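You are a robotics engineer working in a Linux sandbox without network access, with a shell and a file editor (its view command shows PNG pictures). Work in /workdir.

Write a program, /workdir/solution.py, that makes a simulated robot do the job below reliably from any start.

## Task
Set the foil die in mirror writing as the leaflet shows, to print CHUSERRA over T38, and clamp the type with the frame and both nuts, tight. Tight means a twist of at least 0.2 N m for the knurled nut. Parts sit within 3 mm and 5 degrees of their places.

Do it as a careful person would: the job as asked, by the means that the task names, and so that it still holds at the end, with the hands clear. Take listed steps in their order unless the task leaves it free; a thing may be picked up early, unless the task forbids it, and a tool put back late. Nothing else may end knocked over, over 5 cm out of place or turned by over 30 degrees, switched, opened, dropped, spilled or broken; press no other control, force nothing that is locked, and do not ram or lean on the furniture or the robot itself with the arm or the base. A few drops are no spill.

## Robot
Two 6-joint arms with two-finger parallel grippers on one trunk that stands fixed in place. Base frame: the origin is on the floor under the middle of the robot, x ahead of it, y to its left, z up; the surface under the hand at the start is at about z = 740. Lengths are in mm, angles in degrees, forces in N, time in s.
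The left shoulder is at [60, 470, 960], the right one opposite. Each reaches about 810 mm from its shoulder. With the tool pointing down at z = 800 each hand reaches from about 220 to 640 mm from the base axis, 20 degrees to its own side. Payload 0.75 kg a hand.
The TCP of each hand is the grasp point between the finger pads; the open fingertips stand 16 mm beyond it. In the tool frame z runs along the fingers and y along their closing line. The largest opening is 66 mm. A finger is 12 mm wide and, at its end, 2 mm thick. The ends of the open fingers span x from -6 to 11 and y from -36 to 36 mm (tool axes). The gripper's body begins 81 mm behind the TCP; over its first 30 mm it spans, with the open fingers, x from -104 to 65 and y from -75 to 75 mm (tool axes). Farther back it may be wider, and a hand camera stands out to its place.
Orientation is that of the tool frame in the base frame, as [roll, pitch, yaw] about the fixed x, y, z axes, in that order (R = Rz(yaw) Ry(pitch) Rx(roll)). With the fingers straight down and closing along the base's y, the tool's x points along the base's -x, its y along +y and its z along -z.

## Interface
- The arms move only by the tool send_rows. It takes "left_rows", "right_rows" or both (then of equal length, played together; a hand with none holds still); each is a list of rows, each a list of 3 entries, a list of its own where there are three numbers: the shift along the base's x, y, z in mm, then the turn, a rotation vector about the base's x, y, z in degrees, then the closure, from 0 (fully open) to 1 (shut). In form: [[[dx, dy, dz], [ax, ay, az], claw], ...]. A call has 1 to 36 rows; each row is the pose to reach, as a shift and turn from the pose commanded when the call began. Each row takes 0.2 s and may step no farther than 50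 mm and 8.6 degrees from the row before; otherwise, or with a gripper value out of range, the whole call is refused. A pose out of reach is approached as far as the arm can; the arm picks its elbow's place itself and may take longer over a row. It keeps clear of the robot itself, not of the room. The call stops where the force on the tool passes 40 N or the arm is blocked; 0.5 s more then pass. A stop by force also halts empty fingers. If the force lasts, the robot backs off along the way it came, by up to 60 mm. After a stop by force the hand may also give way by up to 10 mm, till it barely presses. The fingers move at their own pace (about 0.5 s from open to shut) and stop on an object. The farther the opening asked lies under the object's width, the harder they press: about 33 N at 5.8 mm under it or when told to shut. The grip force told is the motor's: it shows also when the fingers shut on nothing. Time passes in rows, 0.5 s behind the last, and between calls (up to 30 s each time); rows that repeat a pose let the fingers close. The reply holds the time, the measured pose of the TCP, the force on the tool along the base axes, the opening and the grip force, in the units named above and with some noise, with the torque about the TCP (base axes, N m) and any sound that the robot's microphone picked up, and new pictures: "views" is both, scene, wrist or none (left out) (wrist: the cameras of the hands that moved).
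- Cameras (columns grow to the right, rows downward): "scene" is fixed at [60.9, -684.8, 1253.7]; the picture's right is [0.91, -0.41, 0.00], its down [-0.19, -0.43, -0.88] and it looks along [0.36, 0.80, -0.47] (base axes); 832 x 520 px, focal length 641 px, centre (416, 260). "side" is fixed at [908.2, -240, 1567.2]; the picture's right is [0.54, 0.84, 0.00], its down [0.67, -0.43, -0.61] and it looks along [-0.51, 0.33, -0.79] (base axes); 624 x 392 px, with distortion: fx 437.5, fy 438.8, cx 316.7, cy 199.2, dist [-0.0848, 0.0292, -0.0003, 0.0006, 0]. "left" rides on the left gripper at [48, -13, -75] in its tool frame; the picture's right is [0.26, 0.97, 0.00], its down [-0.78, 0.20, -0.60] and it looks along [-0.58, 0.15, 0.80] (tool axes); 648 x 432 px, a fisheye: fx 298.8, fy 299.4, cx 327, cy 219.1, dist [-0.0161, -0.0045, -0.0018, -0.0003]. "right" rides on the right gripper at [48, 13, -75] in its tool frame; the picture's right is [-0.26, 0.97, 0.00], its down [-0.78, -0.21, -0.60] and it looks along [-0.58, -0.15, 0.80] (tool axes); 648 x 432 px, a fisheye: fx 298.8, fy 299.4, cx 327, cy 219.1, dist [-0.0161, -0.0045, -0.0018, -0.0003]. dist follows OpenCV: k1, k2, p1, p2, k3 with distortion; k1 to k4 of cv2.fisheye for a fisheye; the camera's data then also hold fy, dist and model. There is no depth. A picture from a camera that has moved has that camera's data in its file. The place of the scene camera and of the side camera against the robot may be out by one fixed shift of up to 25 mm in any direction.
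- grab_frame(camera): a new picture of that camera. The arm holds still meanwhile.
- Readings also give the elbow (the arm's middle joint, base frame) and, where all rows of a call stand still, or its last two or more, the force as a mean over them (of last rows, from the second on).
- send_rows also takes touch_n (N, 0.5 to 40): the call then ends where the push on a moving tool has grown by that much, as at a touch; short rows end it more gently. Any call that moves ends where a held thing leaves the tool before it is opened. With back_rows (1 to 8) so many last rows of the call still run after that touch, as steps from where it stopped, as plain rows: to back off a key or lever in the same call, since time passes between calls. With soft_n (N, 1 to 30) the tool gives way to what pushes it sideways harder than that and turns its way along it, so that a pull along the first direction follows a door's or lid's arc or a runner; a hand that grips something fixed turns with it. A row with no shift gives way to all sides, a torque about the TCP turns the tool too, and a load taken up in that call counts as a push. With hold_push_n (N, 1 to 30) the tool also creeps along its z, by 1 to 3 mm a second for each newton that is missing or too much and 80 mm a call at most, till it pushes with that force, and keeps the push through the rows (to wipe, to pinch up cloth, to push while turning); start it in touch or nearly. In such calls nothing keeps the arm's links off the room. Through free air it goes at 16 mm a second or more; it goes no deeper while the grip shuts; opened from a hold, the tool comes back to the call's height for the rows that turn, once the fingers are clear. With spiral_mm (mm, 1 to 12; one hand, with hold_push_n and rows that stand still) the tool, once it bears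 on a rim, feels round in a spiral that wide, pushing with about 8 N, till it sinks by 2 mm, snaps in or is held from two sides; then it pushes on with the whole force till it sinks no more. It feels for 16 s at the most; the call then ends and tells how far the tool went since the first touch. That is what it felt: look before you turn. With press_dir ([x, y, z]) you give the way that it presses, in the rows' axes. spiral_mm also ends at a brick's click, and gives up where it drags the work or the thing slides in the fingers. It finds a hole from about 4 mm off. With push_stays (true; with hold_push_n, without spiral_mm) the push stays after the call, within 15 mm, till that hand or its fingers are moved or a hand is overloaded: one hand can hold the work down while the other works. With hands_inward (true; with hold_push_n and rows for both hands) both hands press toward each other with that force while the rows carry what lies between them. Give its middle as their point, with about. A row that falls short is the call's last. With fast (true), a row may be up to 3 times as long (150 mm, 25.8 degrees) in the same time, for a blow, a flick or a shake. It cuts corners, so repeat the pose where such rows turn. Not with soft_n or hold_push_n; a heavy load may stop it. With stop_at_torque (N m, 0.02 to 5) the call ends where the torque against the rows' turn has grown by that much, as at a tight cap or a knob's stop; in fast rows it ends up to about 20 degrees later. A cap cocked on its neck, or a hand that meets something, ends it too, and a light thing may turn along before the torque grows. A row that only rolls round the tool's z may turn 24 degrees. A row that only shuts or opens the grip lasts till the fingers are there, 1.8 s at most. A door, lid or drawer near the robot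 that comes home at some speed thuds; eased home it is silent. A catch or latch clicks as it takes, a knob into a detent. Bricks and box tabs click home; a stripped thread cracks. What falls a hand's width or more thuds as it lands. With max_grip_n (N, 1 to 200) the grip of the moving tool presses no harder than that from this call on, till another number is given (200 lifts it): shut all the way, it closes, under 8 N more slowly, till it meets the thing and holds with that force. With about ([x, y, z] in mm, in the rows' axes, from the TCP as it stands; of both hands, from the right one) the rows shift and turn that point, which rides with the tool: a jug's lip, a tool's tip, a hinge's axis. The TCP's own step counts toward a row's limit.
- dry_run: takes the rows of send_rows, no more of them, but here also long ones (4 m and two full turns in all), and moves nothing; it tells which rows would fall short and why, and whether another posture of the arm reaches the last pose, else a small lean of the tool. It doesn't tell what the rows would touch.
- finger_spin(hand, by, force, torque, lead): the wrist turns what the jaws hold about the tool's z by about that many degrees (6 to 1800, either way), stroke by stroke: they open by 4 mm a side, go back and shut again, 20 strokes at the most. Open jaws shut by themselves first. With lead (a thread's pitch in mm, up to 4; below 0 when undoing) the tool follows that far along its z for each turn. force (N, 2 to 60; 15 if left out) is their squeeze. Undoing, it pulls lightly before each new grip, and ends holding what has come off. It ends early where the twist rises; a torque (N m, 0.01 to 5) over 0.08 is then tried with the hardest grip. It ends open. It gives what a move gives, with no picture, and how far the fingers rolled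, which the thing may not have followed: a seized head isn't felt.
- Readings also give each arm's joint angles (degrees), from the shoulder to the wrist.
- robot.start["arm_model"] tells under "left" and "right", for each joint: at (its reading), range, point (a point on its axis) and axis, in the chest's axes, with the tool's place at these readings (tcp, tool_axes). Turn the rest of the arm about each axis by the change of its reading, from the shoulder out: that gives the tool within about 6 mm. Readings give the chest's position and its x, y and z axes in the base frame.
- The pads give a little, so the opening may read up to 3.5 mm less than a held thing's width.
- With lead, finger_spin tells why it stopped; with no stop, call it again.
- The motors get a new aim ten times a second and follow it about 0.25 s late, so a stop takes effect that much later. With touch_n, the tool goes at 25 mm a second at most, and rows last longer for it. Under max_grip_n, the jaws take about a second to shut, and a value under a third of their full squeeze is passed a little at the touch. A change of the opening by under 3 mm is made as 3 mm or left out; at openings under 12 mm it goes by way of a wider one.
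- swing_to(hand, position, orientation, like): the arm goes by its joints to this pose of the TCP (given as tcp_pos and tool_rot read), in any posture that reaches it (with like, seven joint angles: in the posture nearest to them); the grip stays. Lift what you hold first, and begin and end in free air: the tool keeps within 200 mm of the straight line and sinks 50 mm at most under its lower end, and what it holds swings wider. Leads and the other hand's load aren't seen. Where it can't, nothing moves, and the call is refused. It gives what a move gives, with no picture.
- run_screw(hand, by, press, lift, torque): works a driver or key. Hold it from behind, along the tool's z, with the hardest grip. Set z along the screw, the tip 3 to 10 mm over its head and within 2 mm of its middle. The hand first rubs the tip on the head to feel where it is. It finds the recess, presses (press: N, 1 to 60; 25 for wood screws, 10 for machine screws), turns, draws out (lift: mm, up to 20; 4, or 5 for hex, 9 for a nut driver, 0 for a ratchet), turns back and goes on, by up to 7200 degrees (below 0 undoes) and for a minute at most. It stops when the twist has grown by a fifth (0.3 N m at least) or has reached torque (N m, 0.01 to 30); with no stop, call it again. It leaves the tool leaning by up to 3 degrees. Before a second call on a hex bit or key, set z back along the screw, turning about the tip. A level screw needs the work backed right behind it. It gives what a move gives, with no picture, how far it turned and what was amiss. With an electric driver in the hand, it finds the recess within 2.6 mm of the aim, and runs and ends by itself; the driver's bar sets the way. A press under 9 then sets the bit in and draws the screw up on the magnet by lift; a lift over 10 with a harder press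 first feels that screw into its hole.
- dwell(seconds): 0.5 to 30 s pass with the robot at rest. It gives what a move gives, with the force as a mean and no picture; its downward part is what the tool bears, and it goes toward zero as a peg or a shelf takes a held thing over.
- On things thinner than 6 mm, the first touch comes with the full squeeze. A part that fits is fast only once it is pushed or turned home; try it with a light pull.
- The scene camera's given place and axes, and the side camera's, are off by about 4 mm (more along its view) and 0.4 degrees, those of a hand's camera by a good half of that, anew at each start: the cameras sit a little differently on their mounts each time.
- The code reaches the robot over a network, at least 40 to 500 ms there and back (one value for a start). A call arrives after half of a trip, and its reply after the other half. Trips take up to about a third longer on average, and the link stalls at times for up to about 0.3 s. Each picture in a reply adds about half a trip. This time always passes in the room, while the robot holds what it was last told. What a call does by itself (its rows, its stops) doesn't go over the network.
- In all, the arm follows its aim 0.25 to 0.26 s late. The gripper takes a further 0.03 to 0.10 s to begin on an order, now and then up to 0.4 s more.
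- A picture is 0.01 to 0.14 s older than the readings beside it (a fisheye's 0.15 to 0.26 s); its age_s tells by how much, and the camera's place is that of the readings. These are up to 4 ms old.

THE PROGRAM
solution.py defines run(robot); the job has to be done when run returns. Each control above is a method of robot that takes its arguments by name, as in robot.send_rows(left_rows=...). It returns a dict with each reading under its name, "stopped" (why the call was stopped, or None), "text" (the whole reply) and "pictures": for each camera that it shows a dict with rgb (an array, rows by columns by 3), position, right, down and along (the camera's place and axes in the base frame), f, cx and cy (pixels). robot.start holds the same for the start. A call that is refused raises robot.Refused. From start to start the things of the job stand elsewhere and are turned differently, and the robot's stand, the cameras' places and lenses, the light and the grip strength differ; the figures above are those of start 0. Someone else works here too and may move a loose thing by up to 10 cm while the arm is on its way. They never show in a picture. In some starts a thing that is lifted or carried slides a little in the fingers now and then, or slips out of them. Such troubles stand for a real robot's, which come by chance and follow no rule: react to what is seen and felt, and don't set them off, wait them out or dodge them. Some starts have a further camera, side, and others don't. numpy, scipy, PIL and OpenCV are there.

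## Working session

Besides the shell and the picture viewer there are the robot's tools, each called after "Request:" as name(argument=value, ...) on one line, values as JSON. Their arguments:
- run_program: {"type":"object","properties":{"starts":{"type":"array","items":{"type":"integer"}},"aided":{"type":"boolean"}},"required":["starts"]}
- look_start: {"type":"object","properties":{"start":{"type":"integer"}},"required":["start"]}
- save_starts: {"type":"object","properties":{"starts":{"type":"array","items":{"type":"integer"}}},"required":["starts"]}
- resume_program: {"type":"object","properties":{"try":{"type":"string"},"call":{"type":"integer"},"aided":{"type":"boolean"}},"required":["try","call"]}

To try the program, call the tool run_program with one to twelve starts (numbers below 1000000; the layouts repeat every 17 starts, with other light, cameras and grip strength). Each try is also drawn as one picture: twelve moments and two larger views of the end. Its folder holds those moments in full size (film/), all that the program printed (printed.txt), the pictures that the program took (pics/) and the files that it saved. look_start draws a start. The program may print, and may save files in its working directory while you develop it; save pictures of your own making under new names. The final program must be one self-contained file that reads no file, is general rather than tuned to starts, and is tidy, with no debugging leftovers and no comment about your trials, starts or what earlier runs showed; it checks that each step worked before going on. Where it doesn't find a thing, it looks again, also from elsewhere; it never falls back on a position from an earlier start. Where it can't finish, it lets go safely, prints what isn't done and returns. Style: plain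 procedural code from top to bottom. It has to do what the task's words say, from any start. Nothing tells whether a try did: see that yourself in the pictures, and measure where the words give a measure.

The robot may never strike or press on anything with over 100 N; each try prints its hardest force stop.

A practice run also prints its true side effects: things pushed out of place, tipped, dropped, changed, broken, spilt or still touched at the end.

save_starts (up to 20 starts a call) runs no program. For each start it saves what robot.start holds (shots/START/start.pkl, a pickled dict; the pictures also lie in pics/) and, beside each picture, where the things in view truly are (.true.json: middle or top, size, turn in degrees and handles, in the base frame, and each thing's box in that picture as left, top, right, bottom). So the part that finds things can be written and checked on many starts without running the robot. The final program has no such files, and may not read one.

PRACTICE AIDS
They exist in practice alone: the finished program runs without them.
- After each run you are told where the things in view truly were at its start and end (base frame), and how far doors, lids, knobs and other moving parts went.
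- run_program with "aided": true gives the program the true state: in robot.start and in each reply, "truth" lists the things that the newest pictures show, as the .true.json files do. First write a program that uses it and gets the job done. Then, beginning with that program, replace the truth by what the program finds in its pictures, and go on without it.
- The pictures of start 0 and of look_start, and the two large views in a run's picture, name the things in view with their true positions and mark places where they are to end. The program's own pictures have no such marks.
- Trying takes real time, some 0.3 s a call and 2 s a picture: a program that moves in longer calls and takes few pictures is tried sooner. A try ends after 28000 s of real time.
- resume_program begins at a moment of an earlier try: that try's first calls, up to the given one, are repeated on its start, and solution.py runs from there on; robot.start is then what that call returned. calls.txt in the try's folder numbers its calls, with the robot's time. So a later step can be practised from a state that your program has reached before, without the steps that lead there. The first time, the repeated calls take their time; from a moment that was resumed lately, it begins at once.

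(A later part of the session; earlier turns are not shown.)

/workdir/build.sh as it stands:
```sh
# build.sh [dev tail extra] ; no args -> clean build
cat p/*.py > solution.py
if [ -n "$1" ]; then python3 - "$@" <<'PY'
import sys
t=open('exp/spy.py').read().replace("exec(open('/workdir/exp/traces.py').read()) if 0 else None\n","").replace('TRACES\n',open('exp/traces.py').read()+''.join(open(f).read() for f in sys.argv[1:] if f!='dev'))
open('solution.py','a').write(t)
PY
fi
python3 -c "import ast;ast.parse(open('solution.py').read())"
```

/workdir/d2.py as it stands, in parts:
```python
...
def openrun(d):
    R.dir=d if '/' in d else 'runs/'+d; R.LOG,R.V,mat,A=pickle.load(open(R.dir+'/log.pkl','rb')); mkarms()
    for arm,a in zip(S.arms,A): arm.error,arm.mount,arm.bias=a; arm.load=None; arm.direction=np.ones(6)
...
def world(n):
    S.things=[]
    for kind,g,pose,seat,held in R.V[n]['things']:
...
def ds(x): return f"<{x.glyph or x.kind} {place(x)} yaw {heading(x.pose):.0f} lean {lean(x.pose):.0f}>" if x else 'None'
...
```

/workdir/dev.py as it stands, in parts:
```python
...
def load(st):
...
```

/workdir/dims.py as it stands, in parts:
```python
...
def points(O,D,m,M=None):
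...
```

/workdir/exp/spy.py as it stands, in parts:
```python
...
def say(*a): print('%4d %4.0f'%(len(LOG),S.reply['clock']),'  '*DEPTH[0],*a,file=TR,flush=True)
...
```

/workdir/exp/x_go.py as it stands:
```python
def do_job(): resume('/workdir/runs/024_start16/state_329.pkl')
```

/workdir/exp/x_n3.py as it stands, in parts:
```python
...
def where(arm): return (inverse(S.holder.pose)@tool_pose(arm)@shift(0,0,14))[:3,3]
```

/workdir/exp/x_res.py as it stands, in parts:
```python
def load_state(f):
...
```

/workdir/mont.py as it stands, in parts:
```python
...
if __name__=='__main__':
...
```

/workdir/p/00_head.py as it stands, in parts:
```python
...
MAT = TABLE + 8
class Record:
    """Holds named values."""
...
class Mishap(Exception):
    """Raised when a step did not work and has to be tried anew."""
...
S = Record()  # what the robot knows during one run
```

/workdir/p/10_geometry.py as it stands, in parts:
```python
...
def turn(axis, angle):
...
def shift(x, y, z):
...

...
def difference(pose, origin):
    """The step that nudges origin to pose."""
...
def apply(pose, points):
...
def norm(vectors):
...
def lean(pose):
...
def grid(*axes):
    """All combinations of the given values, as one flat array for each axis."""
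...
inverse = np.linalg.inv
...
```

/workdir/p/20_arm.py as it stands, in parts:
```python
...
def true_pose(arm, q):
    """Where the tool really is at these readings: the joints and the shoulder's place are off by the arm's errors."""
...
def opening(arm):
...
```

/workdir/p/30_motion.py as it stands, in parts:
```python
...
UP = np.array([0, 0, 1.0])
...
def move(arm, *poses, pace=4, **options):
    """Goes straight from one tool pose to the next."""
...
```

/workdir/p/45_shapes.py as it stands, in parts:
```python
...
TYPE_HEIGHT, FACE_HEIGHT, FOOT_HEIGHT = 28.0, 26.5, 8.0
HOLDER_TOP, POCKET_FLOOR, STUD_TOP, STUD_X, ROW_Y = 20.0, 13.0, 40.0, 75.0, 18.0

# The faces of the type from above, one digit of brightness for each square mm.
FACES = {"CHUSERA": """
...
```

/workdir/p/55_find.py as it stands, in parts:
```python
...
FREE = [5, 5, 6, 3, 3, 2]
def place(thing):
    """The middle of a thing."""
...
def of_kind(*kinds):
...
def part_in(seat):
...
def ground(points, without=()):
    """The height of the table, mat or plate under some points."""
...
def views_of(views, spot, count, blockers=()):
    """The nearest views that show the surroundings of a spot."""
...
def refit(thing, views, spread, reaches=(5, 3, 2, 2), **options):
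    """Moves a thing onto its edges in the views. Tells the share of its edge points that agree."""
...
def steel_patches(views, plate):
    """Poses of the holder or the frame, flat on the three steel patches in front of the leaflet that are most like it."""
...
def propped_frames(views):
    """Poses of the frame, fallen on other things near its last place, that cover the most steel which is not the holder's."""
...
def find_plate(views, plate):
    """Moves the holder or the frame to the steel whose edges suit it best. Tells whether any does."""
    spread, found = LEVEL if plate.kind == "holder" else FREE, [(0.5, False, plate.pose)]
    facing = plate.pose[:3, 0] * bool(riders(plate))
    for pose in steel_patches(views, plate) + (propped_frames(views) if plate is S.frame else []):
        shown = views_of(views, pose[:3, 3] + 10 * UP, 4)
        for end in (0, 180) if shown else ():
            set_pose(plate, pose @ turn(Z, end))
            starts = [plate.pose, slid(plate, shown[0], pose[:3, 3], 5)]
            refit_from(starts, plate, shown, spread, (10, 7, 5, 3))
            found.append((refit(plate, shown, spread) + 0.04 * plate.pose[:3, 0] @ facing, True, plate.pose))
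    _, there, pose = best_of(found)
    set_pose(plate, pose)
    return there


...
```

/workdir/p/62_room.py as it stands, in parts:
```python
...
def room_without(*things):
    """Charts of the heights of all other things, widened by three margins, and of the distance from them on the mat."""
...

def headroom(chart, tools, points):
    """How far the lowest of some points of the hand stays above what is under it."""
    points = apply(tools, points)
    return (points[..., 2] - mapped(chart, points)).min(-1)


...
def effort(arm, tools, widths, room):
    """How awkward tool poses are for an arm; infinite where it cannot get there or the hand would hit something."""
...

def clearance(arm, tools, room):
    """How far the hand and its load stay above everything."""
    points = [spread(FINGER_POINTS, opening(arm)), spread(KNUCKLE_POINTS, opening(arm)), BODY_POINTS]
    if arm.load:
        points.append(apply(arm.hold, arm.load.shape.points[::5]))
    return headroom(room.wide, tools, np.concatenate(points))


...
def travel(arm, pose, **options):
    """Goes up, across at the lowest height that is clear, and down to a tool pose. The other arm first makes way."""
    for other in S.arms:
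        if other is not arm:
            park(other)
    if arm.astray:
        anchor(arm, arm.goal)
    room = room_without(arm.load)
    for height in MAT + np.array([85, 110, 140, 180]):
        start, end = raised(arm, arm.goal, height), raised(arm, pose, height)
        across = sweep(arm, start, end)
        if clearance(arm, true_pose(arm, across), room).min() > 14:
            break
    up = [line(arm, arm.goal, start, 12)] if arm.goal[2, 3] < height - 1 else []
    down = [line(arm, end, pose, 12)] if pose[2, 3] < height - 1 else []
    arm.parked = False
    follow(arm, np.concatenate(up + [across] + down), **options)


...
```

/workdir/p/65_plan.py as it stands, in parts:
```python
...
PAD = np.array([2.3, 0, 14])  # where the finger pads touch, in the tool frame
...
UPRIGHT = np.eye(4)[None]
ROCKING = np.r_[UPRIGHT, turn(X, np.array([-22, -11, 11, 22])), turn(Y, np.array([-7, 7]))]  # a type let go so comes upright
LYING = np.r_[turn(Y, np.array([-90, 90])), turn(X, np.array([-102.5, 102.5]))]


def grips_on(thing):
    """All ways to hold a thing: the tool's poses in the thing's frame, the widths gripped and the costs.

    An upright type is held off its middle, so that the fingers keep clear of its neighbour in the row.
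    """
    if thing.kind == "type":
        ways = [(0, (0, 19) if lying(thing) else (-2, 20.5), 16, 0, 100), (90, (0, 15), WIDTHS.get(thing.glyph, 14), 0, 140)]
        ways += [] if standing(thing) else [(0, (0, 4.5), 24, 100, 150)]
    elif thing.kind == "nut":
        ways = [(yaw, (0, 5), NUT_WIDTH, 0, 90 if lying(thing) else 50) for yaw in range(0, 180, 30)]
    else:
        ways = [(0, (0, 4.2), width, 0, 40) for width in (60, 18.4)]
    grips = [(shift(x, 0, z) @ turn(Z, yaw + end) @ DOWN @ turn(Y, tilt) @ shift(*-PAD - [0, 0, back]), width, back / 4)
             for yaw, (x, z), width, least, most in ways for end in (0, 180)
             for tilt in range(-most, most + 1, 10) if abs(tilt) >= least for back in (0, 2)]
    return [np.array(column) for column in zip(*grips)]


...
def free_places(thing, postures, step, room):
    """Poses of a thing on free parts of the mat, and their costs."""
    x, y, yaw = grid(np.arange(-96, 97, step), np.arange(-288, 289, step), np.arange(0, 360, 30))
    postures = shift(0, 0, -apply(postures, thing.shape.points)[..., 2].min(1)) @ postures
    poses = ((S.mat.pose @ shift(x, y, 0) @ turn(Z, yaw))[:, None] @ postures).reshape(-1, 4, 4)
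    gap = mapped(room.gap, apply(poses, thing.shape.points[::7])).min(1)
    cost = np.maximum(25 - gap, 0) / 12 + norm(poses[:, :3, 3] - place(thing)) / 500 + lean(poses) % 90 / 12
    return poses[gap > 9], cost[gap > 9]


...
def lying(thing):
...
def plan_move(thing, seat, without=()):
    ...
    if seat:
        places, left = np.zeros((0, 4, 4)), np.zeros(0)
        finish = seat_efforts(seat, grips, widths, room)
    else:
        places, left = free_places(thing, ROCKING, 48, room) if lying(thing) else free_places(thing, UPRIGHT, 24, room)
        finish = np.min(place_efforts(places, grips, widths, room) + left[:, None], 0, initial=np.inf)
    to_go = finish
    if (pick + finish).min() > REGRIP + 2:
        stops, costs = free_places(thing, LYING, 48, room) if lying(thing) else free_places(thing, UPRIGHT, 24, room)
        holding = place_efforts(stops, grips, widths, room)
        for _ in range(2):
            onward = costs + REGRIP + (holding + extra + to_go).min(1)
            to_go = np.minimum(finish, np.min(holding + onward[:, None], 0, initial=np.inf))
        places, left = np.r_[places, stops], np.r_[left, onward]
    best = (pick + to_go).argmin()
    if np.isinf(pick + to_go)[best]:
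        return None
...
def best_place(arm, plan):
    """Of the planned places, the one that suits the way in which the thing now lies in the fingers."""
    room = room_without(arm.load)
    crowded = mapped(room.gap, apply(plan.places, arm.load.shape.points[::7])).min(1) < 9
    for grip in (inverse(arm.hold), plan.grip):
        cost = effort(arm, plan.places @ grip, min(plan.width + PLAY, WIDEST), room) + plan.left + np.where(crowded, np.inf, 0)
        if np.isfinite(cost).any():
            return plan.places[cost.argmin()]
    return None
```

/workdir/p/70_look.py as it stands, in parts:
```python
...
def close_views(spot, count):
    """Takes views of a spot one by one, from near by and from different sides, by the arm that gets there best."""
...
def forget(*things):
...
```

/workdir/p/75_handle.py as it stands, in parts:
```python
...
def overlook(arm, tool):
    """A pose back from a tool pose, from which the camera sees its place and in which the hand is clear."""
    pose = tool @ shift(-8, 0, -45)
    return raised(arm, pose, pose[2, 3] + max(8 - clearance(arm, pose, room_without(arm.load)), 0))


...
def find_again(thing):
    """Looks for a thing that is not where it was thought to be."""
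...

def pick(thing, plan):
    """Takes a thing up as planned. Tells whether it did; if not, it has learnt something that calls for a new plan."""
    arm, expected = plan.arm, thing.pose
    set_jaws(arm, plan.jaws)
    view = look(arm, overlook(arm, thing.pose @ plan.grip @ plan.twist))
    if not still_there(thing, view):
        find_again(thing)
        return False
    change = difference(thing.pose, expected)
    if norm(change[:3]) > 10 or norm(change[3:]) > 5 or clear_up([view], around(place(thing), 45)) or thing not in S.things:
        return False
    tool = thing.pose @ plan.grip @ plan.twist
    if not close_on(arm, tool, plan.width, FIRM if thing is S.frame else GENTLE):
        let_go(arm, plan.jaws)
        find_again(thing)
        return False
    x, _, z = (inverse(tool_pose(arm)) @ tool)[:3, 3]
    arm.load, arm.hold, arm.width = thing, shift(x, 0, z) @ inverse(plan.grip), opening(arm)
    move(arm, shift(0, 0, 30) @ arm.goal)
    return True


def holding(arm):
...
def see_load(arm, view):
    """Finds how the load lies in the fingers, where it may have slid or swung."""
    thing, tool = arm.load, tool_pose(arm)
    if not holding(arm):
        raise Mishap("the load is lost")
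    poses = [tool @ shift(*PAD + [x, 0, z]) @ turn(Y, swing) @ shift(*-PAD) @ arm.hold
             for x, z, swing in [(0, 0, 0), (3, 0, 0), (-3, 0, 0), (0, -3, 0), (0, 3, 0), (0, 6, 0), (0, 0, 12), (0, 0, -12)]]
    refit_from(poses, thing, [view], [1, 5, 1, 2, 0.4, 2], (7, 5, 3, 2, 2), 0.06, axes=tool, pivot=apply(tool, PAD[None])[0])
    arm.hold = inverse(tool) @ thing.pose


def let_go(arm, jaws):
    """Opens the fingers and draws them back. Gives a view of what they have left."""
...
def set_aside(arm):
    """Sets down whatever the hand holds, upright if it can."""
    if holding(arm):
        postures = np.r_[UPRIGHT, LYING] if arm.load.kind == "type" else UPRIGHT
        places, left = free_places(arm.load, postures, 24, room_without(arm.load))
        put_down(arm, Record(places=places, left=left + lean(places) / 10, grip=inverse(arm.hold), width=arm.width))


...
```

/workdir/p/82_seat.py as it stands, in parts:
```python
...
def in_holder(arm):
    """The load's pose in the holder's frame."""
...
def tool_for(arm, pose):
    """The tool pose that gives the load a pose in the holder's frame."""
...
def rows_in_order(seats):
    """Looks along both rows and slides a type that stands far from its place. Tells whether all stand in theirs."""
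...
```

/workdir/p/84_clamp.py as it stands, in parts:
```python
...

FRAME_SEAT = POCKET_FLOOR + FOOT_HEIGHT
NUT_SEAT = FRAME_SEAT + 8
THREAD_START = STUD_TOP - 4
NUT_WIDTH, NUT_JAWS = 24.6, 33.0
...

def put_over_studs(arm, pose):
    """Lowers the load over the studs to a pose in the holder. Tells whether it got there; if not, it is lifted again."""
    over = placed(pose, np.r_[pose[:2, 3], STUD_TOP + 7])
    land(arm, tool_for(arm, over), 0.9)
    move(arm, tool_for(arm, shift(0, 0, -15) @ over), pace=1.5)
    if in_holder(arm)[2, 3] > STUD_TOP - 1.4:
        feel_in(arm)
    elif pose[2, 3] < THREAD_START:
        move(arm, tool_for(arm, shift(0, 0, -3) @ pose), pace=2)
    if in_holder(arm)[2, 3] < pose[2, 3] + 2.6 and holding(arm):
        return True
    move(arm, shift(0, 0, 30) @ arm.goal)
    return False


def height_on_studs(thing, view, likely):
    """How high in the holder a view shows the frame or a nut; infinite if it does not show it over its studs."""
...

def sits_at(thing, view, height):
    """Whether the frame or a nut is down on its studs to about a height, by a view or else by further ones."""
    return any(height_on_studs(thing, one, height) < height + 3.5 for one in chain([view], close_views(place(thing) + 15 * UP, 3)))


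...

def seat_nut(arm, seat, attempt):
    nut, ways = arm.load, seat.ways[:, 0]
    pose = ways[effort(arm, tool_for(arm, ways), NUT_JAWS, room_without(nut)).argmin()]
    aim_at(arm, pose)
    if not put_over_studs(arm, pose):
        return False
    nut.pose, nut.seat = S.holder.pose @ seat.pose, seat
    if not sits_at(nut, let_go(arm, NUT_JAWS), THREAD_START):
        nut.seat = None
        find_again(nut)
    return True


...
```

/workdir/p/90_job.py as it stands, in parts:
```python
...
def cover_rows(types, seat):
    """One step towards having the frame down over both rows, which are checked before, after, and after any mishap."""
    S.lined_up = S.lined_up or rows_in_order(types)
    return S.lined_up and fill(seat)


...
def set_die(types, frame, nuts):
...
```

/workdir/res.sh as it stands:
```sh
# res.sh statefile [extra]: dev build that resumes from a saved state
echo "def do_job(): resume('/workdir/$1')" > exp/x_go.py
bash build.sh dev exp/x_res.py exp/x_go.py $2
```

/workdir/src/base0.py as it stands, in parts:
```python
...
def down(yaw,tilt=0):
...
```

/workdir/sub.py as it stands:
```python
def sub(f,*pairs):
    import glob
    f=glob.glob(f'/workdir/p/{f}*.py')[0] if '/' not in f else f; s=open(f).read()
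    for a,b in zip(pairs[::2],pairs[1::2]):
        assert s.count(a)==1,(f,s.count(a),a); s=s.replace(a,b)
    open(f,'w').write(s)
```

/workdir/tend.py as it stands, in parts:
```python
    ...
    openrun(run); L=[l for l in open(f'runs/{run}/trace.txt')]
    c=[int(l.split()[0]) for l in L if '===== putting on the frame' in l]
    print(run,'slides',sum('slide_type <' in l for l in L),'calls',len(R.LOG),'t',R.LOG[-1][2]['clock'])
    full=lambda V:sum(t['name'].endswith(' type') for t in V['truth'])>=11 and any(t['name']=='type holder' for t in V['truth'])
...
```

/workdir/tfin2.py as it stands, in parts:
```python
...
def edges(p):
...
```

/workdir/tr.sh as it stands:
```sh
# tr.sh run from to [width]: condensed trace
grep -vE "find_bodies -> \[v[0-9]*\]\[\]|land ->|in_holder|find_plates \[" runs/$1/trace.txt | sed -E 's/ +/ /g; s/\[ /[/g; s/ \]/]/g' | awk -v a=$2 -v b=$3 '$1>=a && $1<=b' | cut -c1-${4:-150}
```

```bash
cd /workdir; cp -r p p_old9; python3 - <<'EOF'
from sub import sub
# 1 table's edge
sub('62','''def clearance(arm, tools, room):
    """How far the hand and its load stay above everything."""''','''def clearance(arm, tools, chart):
    """How far the hand and its load stay above everything."""''',
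'return headroom(room.wide, tools, np.concatenate(points))','return headroom(chart, tools, np.concatenate(points))',
'''    room = room_without(arm.load)
    for height in MAT''','''    chart = room_without(arm.load).wide
    for height in MAT''',
'clearance(arm, true_pose(arm, across), room)','clearance(arm, true_pose(arm, across), chart)',
'''def headroom(chart''','''def brink(points):
    """How far some points lie out from the safe middle of the table, towards its edges."""
    x, y, _ = apply(inverse(S.mat.pose), points).T
    return np.hypot(np.maximum(-55 - x, 0), np.maximum(np.abs(y) - 290, 0))


def headroom(chart''')
sub('65','''+ lean(poses) % 90 / 12
''','''+ lean(poses) % 90 / 12 + brink(poses[:, :3, 3]) / 20
''',
'''NUT_WIDTH, 0, 90 if lying(thing) else 50)''','''NUT_WIDTH, 0, 180 if lying(thing) else 50)''',
'''LYING = np.r_[turn(Y, np.array([-90, 90])), turn(X, np.array([-102.5, 102.5]))]
''','''LYING = {"type": np.r_[turn(Y, np.array([-90, 90])), turn(X, np.array([-102.5, 102.5]))], "nut": turn(Y, np.array([90, 180]))}
''',
'free_places(thing, LYING, 48, room)','free_places(thing, LYING[thing.kind], 48, room)')
sub('75','clearance(arm, pose, room_without(arm.load))','clearance(arm, pose, room_without(arm.load).wide)',
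'np.r_[UPRIGHT, LYING] if','np.r_[UPRIGHT, LYING["type"]] if',
'''def pick(thing, plan):''','''def lift(arm):
    """Takes the load up. From near the table's edge it is first carried inwards, low over the mat, as far as there is room."""
    room, bottom = room_without(arm.load), apply(arm.load.pose, arm.load.shape.points)[:, 2].min()
    low = shift(0, 0, 12 + max(MAT - bottom, 0)) @ arm.goal
    steps = np.stack(grid(np.arange(0, 71, 10), np.arange(-60, 61, 10), 0), 1) @ S.mat.pose[:3, :3].T
    ways = np.array([shift(*(steps * share).T) @ low for share in np.linspace(0.1, 1, 10)])
    free = (clearance(arm, ways, room.roomy).min(0) > 4) & np.isfinite(effort(arm, ways[-1], opening(arm), room))
    gain = np.where(free, brink(place(arm.load)[None]) - brink(place(arm.load) + steps) - norm(steps) / 5, 0)
    inward = [low, ways[-1, gain.argmax()]] if gain.max() > 5 else []
    move(arm, *inward, shift(0, 0, 30) @ (inward[-1] if inward else arm.goal))


def pick(thing, plan):''',
'''    move(arm, shift(0, 0, 30) @ arm.goal)
    return True''','''    lift(arm)
    return True''',
'''    poses = [tool @ shift(*PAD + [x, 0, z]) @ turn(Y, swing) @ shift(*-PAD) @ arm.hold
             for x, z, swing in [(0, 0, 0), (3, 0, 0), (-3, 0, 0), (0, -3, 0), (0, 3, 0), (0, 6, 0), (0, 0, 12), (0, 0, -12)]]
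''','''    slips = [shift(x, 0, z) for x, z in ((0, 0), (3, 0), (-3, 0), (0, -3), (0, 3), (0, 6))]
    slips += [turn(Y, swing * side) for swing in ((12, 25, 40) if thing.kind == "nut" else (12,)) for side in (1, -1)]
    poses = tool @ shift(*PAD) @ slips @ shift(*-PAD) @ arm.hold
''')
# 2 frame on its seat
sub('45','''HOLDER_TOP, POCKET_FLOOR, STUD_TOP, STUD_X, ROW_Y = 20.0, 13.0, 40.0, 75.0, 18.0
''','''HOLDER_TOP, POCKET_FLOOR, STUD_TOP, STUD_X, ROW_Y = 20.0, 13.0, 40.0, 75.0, 18.0
FRAME_SEAT = POCKET_FLOOR + FOOT_HEIGHT
''')
sub('84','''FRAME_SEAT = POCKET_FLOOR + FOOT_HEIGHT
''','')
sub('55','''    for pose in steel_patches(views, plate) + (propped_frames(views) if plate is S.frame else []):
''','''    fallen = propped_frames(views) + [S.holder.pose @ shift(0, 0, FRAME_SEAT)] if plate is S.frame else []
    for pose in steel_patches(views, plate) + fallen:
''',
'''            found.append((refit(plate, shown, spread) + 0.04 * plate.pose[:3, 0] @ facing, True, plate.pose))
''','''            share, points = refit(plate, shown, spread), apply(plate.pose, plate.shape.points)
            if plate is S.holder or (points[:, 2] > ground(points) - 7).all():
                found.append((share + 0.04 * plate.pose[:3, 0] @ facing, True, plate.pose))
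''')
sub('90','''    S.lined_up = S.lined_up or rows_in_order(types)
''','''    if np.abs(difference(S.frame.pose, S.holder.pose @ seat.pose)).max() < 3:
        S.frame.seat = seat
    S.lined_up = S.lined_up or rows_in_order(types)
''')
# 3 nuts
sub('84','''def put_over_studs(arm, pose):
    """Lowers the load over the studs to a pose in the holder. Tells whether it got there; if not, it is lifted again."""''',
'''def put_over_studs(arm, pose, slack=np.inf):
    """Lowers the load over the studs to a pose in the holder. Tells whether it got there; if not, it is lifted again.

    A hand that ends farther aside than the slack has only tipped its load over a stud.
    """''',
'''    if in_holder(arm)[2, 3] < pose[2, 3] + 2.6 and holding(arm):''',
'''    miss = (in_holder(arm) - pose)[:3, 3]
    if miss[2] < 2.6 and norm(miss[:2]) < slack and holding(arm):''',
'''def sits_at(thing, view, height):
    """Whether the frame or a nut is down on its studs to about a height, by a view or else by further ones."""
    return any(height_on_studs(thing, one, height) < height + 3.5 for one in chain([view], close_views(place(thing) + 15 * UP, 3)))
''','''def heights_seen(thing, view, likely):
    """The height of the frame or a nut by a view, and then by as many further ones as are asked for."""
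    return (height_on_studs(thing, one, likely) for one in chain([view], close_views(place(thing) + 15 * UP, 3)))


def sits_at(thing, view, height):
    """Whether the frame or a nut is down on its studs to about a height."""
    return any(seen < height + 3.5 for seen in heights_seen(thing, view, height))
''',
'''def seat_nut(arm, seat, attempt):
''','''def seat_nut(arm, seat, attempt):
    """Sets the held nut on the top of its thread. One that slides down past the thread lies upside down."""
''',
'''    if not put_over_studs(arm, pose):
        return False
    nut.pose, nut.seat = S.holder.pose @ seat.pose, seat
    if not sits_at(nut, let_go(arm, NUT_JAWS), THREAD_START):
        nut.seat = None
        find_again(nut)
''','''    if lean(tool_for(arm, pose)) < 158:
        raise Mishap("the nut has swung in the fingers")
    if not put_over_studs(arm, pose, 2.7 + 0.7 * attempt):
        return False
    nut.pose, nut.seat = S.holder.pose @ seat.pose, seat
    view = let_go(arm, NUT_JAWS)
    if not sits_at(nut, view, THREAD_START):
        nut.seat = None
        find_again(nut)
    elif not any(abs(seen - THREAD_START) < 4 for seen in heights_seen(nut, view, THREAD_START)):
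        nut.pose, nut.seat = S.holder.pose @ shift(seat.pose[0, 3], 0, NUT_SEAT + 10) @ turn(X, 180), None
''')
EOF
bash build.sh dev; cat tprop.py; cat exp/x_res.py; ls runs/027_start28 | head -30; bash tr.sh 027_start28 300 900 170 | tail -30
```

```text
from d2 import *
v=openrun('024_start16')
for ns in ([117,118,119],[144,145,146],list(range(120,144))):
    world(117); S.frame=of_kind('frame')[0]; forget(S.frame)
    for t in S.things:
        if t.seat: t.seat=Record(pose=t.pose)
    V=[v[n] for n in ns]
    t0=time.time(); P=propped_frames(V); print('t',time.time()-t0)
    for p in P: print((p@[0,0,4,1])[:3],heading(p).round(),lean(p).round())
    t0=time.time(); print(find_plate(V,S.frame),ds(S.frame),time.time()-t0, refit(S.frame,views_of(V,place(S.frame),4),FREE))
def load_state(f):
    keep=Unp(open(f,'rb')).load(); S.things,S.arms,S.mat,S.errors,S.holder=keep.things,keep.arms,keep.mat,keep.errors,keep.holder
    S.frame=of_kind('frame')[0]; S.reserved=getattr(keep,'reserved',[])
    for a in S.arms: vars(a).setdefault('force',FIRM)
    for k,v in dict(target=None,moved=False).items(): vars(S.holder).setdefault(k,v)
    types=type_seats(); frame,*nuts=clamp_seats()
    for t in S.things:
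        if t.seat: t.seat=min([s for s in types+[frame]+nuts if s.kind==t.kind],key=lambda s:norm(s.pose[:3,3]-t.seat.pose[:3,3]))
    return types,frame,nuts
def tru(name):
    return [(t['centre'],t['yaw'],t['tilt']) for t in TRUTH.get('now',[]) if name in t['name']]
def resume(f):
    types,frame,nuts=load_state(f)
    persist("bringing the holder within reach", holder_in_reach)
    if any(t.seat for t in of_kind('frame')): globals()['rows_in_order']=lambda s:True
    if not any(t.seat for t in S.things): types=type_seats()
    set_die(types,frame,nuts)
calls.txt
film
film.png
log.pkl
pics
printed.txt
solution.py
state_130.pkl
state_211.pkl
state_235.pkl
state_258.pkl
state_277.pkl
state_296.pkl
state_320.pkl
state_390.pkl
state_474.pkl
state_495.pkl
state_517.pkl
state_543.pkl
state_644.pkl
trace.txt
v0.png
v1.png
v10.png
v100.png
v101.png
v102.png
v103.png
v104.png
v105.png
 624 2210 see_holder v169 <holder [424.8 -10.5 767.2] yaw 115.4 lean 0 |holder d[-0.2 0.5 -0.8] yaw 116 tilt 0> s0.93
 630 2229 STOPPED stopped in row 11 (left hand): the held thing left the tool; the commanded pose is now the measured one
 630 2232 seat_frame raises Mishap('stopped in row 11 (left hand): the held thing left the tool; the commanded pose is now the measured one')
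 630 2232 advance raises Mishap('stopped in row 11 (left hand): the held thing left the tool; the commanded pose is now the measured one')
 630 2232 recover
 633 2237 find_again <frame [426.4 -10.8 752.] yaw 115.7 lean 0 |frame d[1.4 0.2 -21.] yaw 116 tilt 0>
 640 2265 locate <frame [426.4 -10.8 752.] yaw 115.7 lean 0 |frame d[1.4 0.2 -21.] yaw 116 tilt 0> [v170 v171 v172]
 640 2265 find_plate -> True <frame [445. -23.1 751.7] yaw 116.2 lean 2> (5s)
 640 2265 find_again <holder [424.8 -10.5 767.2] yaw 115.4 lean 0 |holder d[-0.2 0.5 -0.8] yaw 116 tilt 0>
 644 2288 locate <holder [424.8 -10.5 767.2] yaw 115.4 lean 0 |holder d[-0.2 0.5 -0.8] yaw 116 tilt 0> [v173 v174 v175]
 644 2288 find_plate -> True <holder [425. -12.2 768.] yaw 115.7 lean 0 |holder d[0. -1.2 -0.] yaw 116 tilt 0> 
 644 2288 advance <frame [445. -23.1 751.7] yaw 116.2 lean 2> None
 644 2288 plan_move -> None 
 644 2288 plan_clearing <frame [445. -23.1 751.7] yaw 116.2 lean 2> None
 644 2288 plan_move -> None 
 644 2288 plan_move -> None 
 644 2288 plan_move -> None 
 644 2288 plan_move -> None 
 644 2288 plan_move -> None 
 644 2288 plan_move -> None 
 644 2288 plan_move -> None 
 644 2288 plan_move -> None 
 644 2288 plan_move -> None 
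 644 2288 plan_move -> None 
 644 2288 plan_move -> None 
 644 2288 plan_move -> None 
 644 2288 rake_frame
 644 2288 rake_frame raises Unfinished('the frame is out of reach')
 644 2288 advance raises Unfinished('the frame is out of reach')
 644 2288 ~^^
```

```bash
cd /workdir; sed -i "s/'===== putting on the frame'/'===== lining up the type'/; s/'slide_type <'/'adjust_type <'/" tend.py; python3 tend.py 027_start18 027_start19 027_start20 027_start22 027_start23 027_start25 027_start26 027_start32 027_start33; df -h . | tail -1; du -sh runs
```

```text
027_start18 slides 1 calls 993 t 2446.1
   before C+0.0 H+0.2 U+0.9 S+0.8 E+1.8 R+2.2 R+2.8 A+2.0 T+0.2 3+0.6 8+0.5
   end    C-0.7 H-0.1 U+0.2 S+0.5 E+0.6 R+0.9 R-0.3 A+0.2 T-0.4 3+0.0 8+0.3 framez25 nutz34 nutz34
027_start19 slides 1 calls 1229 t 3418.0
   before C+0.3 H+0.4 U+0.9 S+1.4 E+2.3 R+2.5 R+3.0 A+1.1 T+0.6 3+0.7 8+0.4
   end    C-0.0 H+0.1 U+0.6 S+1.0 E+1.0 R+2.0 R+1.6 A+0.6 T+0.7 3+1.0 8+0.7 framez25 nutz34 nutz34
027_start20 slides 1 calls 1049 t 2735.4
   before C+0.1 H+0.3 U+0.8 S+0.6 E+1.5 R+1.7 R+2.6 A+1.8 T-2.1 3-1.7 8-0.8
   end    C-1.0 H+0.2 U+0.6 S+0.2 E+1.2 R+1.3 R+0.9 A+0.2 T-1.6 3-0.3 8-0.6 framez25 nutz34 nutz34
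027_start22 slides 1 calls 926 t 2206.5
   before C-0.4 H+0.4 U+0.2 S+1.3 E+1.1 R+1.8 R+1.9 A+2.7 T-0.1 3+0.7 8+1.2
   end    C-0.7 H-0.9 U+0.2 S+0.4 E+0.8 R+0.6 R+0.9 A+0.5 T-0.1 3+0.7 8+0.9 framez25 nutz34 nutz34
027_start23 slides 2 calls 1058 t 2616.5
   before C-0.1 H+0.5 U+1.2 S+1.1 E+1.5 R+1.9 R+2.9 A+3.4 T+0.8 3+1.6 8+1.5
   end    C-0.4 H+0.1 U-0.1 S+1.1 E+1.2 R+1.6 R-0.3 A+0.2 T-0.1 3+0.3 8+0.6 framez25 nutz34 nutz34
027_start25 slides 4 calls 1041 t 2508.9
   before C-0.1 H+0.6 U+0.5 S+1.8 E+1.0 R+1.9 R+2.0 A+2.6 T+0.1 3+0.5 8+1.3
   end    C+0.1 H+0.7 U+1.6 S+0.1 E-1.5 R-1.1 R-0.1 A+0.5 T+0.4 3+0.8 8+1.1 framez25 nutz34 nutz34
027_start26 slides 1 calls 1155 t 2927.1
   before C+0.3 H+1.3 U+1.7 S+1.9 E+2.5 R+2.4 R+2.8 A+2.1 T+1.0 3+1.3 8+1.2
   end    C+0.0 H+0.2 U-0.0 S+0.7 E+0.8 R+2.1 R+1.7 A+0.4 T-0.1 3+0.3 8+0.1 framez25 nutz34 nutz34
027_start32 slides 1 calls 870 t 1958.5
   before C+0.2 H+0.6 U+1.2 S+2.0 E+2.1 R+2.4 R+3.3 A+1.6 T+0.4 3+1.8 8+1.7
   end    C-0.8 H-0.4 U+0.2 S+1.0 E+1.1 R+1.4 R-0.7 A+0.6 T+0.4 3+0.8 8+0.7 framez25 nutz34 nutz34
027_start33 slides 3 calls 831 t 1836.7
   before C-0.5 H-0.1 U+0.5 S+1.3 E+1.4 R+1.7 R+2.6 A+1.9 T+0.1 3+0.5 8+1.4
   end    C+0.5 H+0.9 U+1.5 S-0.7 E-0.6 R-0.3 R+0.6 A+0.9 T+1.1 3+1.5 8+1.4 framez25 nutz34 nutz34
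/dev/vda        252G   11G   71G  13% /
8.6G	runs
```

```bash
cd /workdir; cat dev.py | head -40; cat > tprop2.py <<'EOF'
from d2 import *
v=openrun('027_start28')
world(170); S.frame=of_kind('frame')[0]; forget(S.frame)
for t in S.things:
    if t.seat: t.seat=Record(pose=t.pose)
V=[v[n] for n in (170,171,172)]
t0=time.time(); print(find_plate(V,S.frame),ds(S.frame),time.time()-t0, refit(S.frame,views_of(V,place(S.frame),4),FREE), difference(S.frame.pose,S.holder.pose@shift(0,0,21)))
EOF
python3 tprop2.py; python3 tprop.py | grep -E "True|False"
```

```text
import glob,pickle,sys,time,json,os
import mont
exec(compile(''.join(open(f).read() for f in sorted(glob.glob('p/*.py'))),'solution','exec'))
np.set_printoptions(precision=2,suppress=True,linewidth=170)
DATA={int(f.split('start')[1].split('/')[0]):f for f in sorted(glob.glob('runs/01[23]_start*/log.pkl'))}
def mkarms():
    S.arms=[Record(name=n,side=s,shoulder=np.array([60,470*s,960.]),error=np.zeros(9),trim=np.zeros(6),direction=np.zeros(6),closure=0.,aim=np.zeros(6)) for n,s in(('left',1),('right',-1))]
def load(st):
    start,LOG=pickle.load(open(DATA[st],'rb')); mkarms(); S.reply=start; V=[]; T={}
    for arm in S.arms:
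        arm.mount=inverse(tool_pose(arm))@given_pose(start['pictures'][arm.name]); arm.mat_colour=(0,0); V.append(new_view(arm,10)); V[-1].phase=0; V[-1].truth=start['truth']
    parks=0
    for k,kw,b,r in LOG:
        S.reply=r
        for arm in S.arms:
            if arm.name in r.get('pictures',{}): V.append(new_view(arm,10)); V[-1].phase=1 if parks<2 else 2 if parks<4 else 3; V[-1].truth=r['truth']
            if k=='send_rows' and arm.name+'_rows' in kw and 'views' not in kw and norm(np.array(r[arm.name+'_tcp_pos'])-[300,330*arm.side,960])<8: parks+=1
    return V
def truths(V):
    T={}
    for v in V:
        for t in v.truth: T[(t['name'],tuple(t['centre']))]=t
    return list(T.values())
def bgr(v): return np.ascontiguousarray(v.rgb[...,::-1])
NAMES={'three':'3','eight':'8','six':'6'}
def tthing(t):
    n=t['name']; c=t['centre']; P=shift(c[0],c[1],t['foot_top_z'][0])@turn(Z,t['yaw'])
    if n=='type board': return Record(kind='mat',shape=MAT_SHAPE,pose=shift(c[0],c[1],MAT)@turn(Z,t['yaw']+90),t=t,glyph=None)
    if n=='type holder': return Record(kind='holder',shape=HOLDER_SHAPE,pose=P,t=t,glyph=None)
    if n=='clamp frame': return Record(kind='frame',shape=FRAME_SHAPE,pose=P,t=t,glyph=None)
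    if n=='knurled nut': return Record(kind='nut',shape=NUT_SHAPE,pose=P,t=t,glyph=None)
    if n.endswith(' type'):
        g=n.split()[1]; g=NAMES.get(g,g.upper()); return Record(kind='type',glyph=g,shape=TYPE_SHAPES[g],pose=P,t=t)
def tthings(v): return [x for x in map(tthing,v.truth) if x]
def overlay(v,things,sc=2,col=(0,255,0),im=None,allpts=False):
    if im is None: im=cv2.resize(bgr(v),None,fx=sc,fy=sc,interpolation=cv2.INTER_CUBIC)
    for th in things:
        P,o,_,w=edge_misses(v,th,[x for x in things if x is not th],3)
        for p,ww in zip(project(v,P),w): cv2.circle(im,tuple(np.round(((p+.5)*sc-.5)*8).astype(int)),6,col if ww>.3 else (0,0,255),-1,cv2.LINE_AA,3)
    return im
True <frame [425.21 -10.85 767.03] yaw 116 lean 0> 6.018343448638916 0.9528689 [-0.19 -0.45  0.37  0.45 -0.37 -1.2 ]
True <frame [422.74 -44.63 781.47] yaw -107 lean 22> 6.640275478363037 0.92890006
True <frame [423.14 -43.81 780.82] yaw -107 lean 22> 5.267936706542969 0.8791551
True <frame [423.26 -44.66 781.83] yaw -107 lean 22> 8.068710565567017 0.7401374
```

```bash
cd /workdir; grep -n "=====" runs/027_start21/trace.txt | tail -6; ls runs/027_start21/state*; bash tr.sh 027_start21 560 760 170 | grep -v "plan_move -> None" | head -70
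```

```text
217: 292 1025  ===== setting type 8
245: 329 1152  ===== lining up the type and putting on the frame
312: 374 1292  ===== putting on the first nut
326: 396 1369  ===== putting on the second nut
423: 561 2016  ===== tightening the first nut
458: 754 2238  ===== tightening the second nut
runs/027_start21/state_102.pkl
runs/027_start21/state_120.pkl
runs/027_start21/state_153.pkl
runs/027_start21/state_173.pkl
runs/027_start21/state_207.pkl
runs/027_start21/state_2168.pkl
runs/027_start21/state_231.pkl
runs/027_start21/state_269.pkl
runs/027_start21/state_292.pkl
runs/027_start21/state_329.pkl
runs/027_start21/state_37.pkl
runs/027_start21/state_374.pkl
runs/027_start21/state_396.pkl
runs/027_start21/state_561.pkl
runs/027_start21/state_59.pkl
runs/027_start21/state_754.pkl
runs/027_start21/state_80.pkl
 561 2016 see_holder v201 <holder [398.3 46.9 767.6] yaw 89.5 lean 0 |holder d[1.3 -1.1 -0.4] yaw 90 tilt 0> s0.73
 561 2016 height_on_studs -> nut 28.3 likely 36.0 s0.62 v201 <nut [397.4 -28.4 780.8] yaw 89.5 lean 0 |nut d[0.4 -1.4 -1.2] yaw -14 tilt 180> 
 561 2016 ===== tightening the first nut
 564 2025 see_holder v202 <holder [396.5 46. 767.3] yaw 89.5 lean 0 |holder d[-0.5 -2. -0.7] yaw 90 tilt 0> s0.88
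 572 2037 stroke -> 0.09 q5 -118/90 w 24.4 f 28.7 at [75.1 1.4 34.6] (8s)
 579 2045 stroke -> 0.03 q5 -118/90 w 23.1 f 28.9 at [75.5 1.2 34.4] (9s)
 586 2052 stroke -> 0.06 q5 -118/90 w 23.1 f 29.0 at [75.7 0.8 34.6] (8s)
 593 2059 stroke -> 0.08 q5 -119/90 w 23.1 f 28.5 at [75.3 1.8 34.8] (9s)
 600 2066 stroke -> 0.09 q5 -118/90 w 23.1 f 29.1 at [75.5 2. 34.7] (7s)
 607 2073 stroke -> 0.08 q5 -118/90 w 23.1 f 28.9 at [75.3 2. 35.] (8s)
 614 2080 stroke -> 0.04 q5 -118/90 w 23.1 f 28.7 at [75.1 2.7 35.6] (7s)
 620 2087 stroke -> 0.11 q5 -96/90 w 23.3 f 28.3 at [73.9 2.5 36.2] (5s)
 627 2094 stroke -> 0.06 q5 -118/90 w 24.8 f 28.9 at [75.1 2.7 36.2] (7s)
 634 2101 stroke -> 0.11 q5 -118/90 w 24.8 f 29.7 at [75.1 1.5 36.] (7s)
 641 2108 stroke -> 0.09 q5 -118/90 w 24.8 f 29.3 at [75.2 1.3 36.3] (10s)
 648 2115 stroke -> 0.09 q5 -118/90 w 24.6 f 28.9 at [75. 1.8 36.3] (6s)
 655 2122 stroke -> 0.05 q5 -118/90 w 23.1 f 28.4 at [75. 2.3 36.4] (6s)
 662 2130 stroke -> 0.09 q5 -118/90 w 23.1 f 28.9 at [75.2 0.6 36.3] (6s)
 665 2136 turn_nut -> the first nut 0.19 False (180s)
 666 2140 see_holder v204 <holder [396.9 46.5 767.4] yaw 89.3 lean 0 |holder d[-1.1 -1.5 -0.6] yaw 90 tilt 0> s0.83
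 674 2152 stroke -> 0.11 q5 -119/90 w 23.1 f 28.4 at [75. 0.7 34.8] (7s)
 681 2159 stroke -> 0.08 q5 -118/90 w 23.1 f 28.8 at [75.3 0.2 35.] (8s)
 688 2166 stroke -> 0.08 q5 -118/90 w 23.1 f 29.3 at [75.5 -0.1 35.2] (10s)
 695 2173 stroke -> 0.06 q5 -118/90 w 23.1 f 29.2 at [75.5 -0.1 35.3] (7s)
 702 2181 stroke -> 0.11 q5 -118/90 w 23.1 f 28.9 at [75.2 1.1 35.3] (6s)
 709 2188 stroke -> 0.05 q5 -118/90 w 23.1 f 28.7 at [75.7 0.9 35.5] (7s)
 716 2195 stroke -> 0.06 q5 -118/90 w 23.1 f 29.5 at [75.2 1.1 35.8] (9s)
 723 2202 stroke -> 0.08 q5 -118/90 w 23.1 f 28.5 at [75.2 1.2 36.] (7s)
 730 2210 stroke -> 0.09 q5 -118/90 w 23.1 f 29.1 at [75.3 1. 36.1] (7s)
 737 2217 stroke -> 0.10 q5 -118/90 w 23.1 f 29.0 at [74.8 2. 36.3] (8s)
 744 2224 stroke -> 0.10 q5 -118/90 w 23.1 f 28.2 at [74.6 2.4 36.1] (7s)
 751 2232 stroke -> 0.23 q5 -117/90 w 23.1 f 29.2 at [75.1 0.8 35.9] (6s)
 754 2238 see_holder v205 <holder [397. 45.8 767.7] yaw 89.4 lean 0 |holder d[-1. -2.2 -0.3] yaw 90 tilt 0> s0.88
 754 2238 height_on_studs -> nut 27.8 likely 29.0 s0.61 v205 <nut [397.8 121.1 780.5] yaw 89.4 lean 0 |nut d[-0.2 -1.9 -0.5] yaw 175 tilt 0> 
 754 2238 turn_nut -> the first nut 0.19 True (148s)
 754 2238 ===== tightening the second nut
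 757 2254 see_holder v206 <holder [397.8 49.7 767.8] yaw 89.5 lean 0 |holder d[-0.2 1.7 -0.2] yaw 90 tilt 0> s0.82
```

```bash
cd /workdir; cat > exp/x_flip.py <<'EOF'
def do_job():
    types,frame,nuts=load_state('/workdir/runs/027_start21/state_561.pkl')
    seat=nuts[1]; nut=part_in(seat)
    say('heights',[round(h,1) for h in heights_seen(nut,next(close_views(place(nut)+15*UP,1)),THREAD_START)])
    nut.pose, nut.seat = S.holder.pose @ shift(seat.pose[0, 3], 0, NUT_SEAT + 10) @ turn(X, 180), None
    globals()['rows_in_order']=lambda s:True
    set_die(types,frame,nuts)
EOF
bash res.sh runs/027_start21/state_561.pkl exp/x_flip.py; sed -n '559,563p' runs/027_start21/calls.txt | cut -c1-150
```

```text
559 2010.9 s send_rows
560 2012.1 s send_rows
561 2015.7 s send_rows
562 2017.2 s send_rows
563 2021.6 s send_rows
```

Request:
resume_program(try="027_start21", call=561, aided=true)

```text
start 21: the program ran to its end; ended at 2787 s after 495 calls; force stops 0; side effects: none; picture: runs/028_start21/film.png
truly, at the start (base frame, mm): type holder middle [397.0, 48.0, 768.0], turned 90.0 degrees; letter c type middle [302.0, -18.0, 762.0], turned 49.0 degrees; letter h type middle [301.0, 345.0, 762.0], turned -118.0 degrees; letter u type middle [371.0, -268.0, 762.0], turned -81.0 degrees; letter s type middle [401.0, 234.0, 762.0], turned 3.0 degrees; letter e type middle [501.0, -106.0, 762.0], turned -161.0 degrees; letter r type middle [392.0, 173.0, 762.0], turned 28.0 degrees; letter r type middle [280.0, 35.0, 762.0], turned -166.0 degrees; letter a type middle [323.0, -340.0, 754.0], turned 113.0 degrees; letter t type middle [429.0, -325.0, 750.0], turned -157.0 degrees; figure three type middle [282.0, 86.0, 762.0], turned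 12.0 degrees; figure eight type middle [488.0, -43.0, 762.0], turned -90.0 degrees; clamp frame middle [494.0, 267.0, 752.0], turned -64.0 degrees; knurled nut middle [497.0, 35.0, 753.0], turned 158.0 degrees; knurled nut middle [467.0, -276.0, 753.0], turned 163.0 degrees; letter b type middle [307.0, 222.0, 762.0], turned -90.0 degrees
truly, at the end (base frame, mm): type holder middle [396.0, 48.0, 768.0], turned 89.0 degrees; letter c type middle [379.0, 100.0, 775.0], turned 89.0 degrees; letter h type middle [379.0, 85.0, 775.0], turned 89.0 degrees; letter u type middle [379.0, 70.0, 775.0], turned 89.0 degrees; letter s type middle [378.0, 56.0, 775.0], turned 89.0 degrees; letter e type middle [378.0, 44.0, 775.0], turned 89.0 degrees; letter r type middle [378.0, 15.0, 775.0], turned 89.0 degrees; letter r type middle [378.0, 30.0, 775.0], turned 89.0 degrees; letter a type middle [377.0, 1.0, 775.0], turned 89.0 degrees; letter t type middle [414.0, 61.0, 775.0], turned 89.0 degrees; figure three type middle [414.0, 48.0, 775.0], turned 89.0 degrees; figure eight type middle [414.0, 36.0, 775.0], turned 89.0 degrees; clamp frame middle [396.0, 49.0, 773.0], turned 89.0 degrees; knurled nut middle [398.0, 123.0, 782.0], turned 169.0 degrees; knurled nut middle [395.0, -26.0, 782.0], turned -69.0 degrees; letter o type middle [372.0, 269.0, 762.0], turned -90.0 degrees
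```

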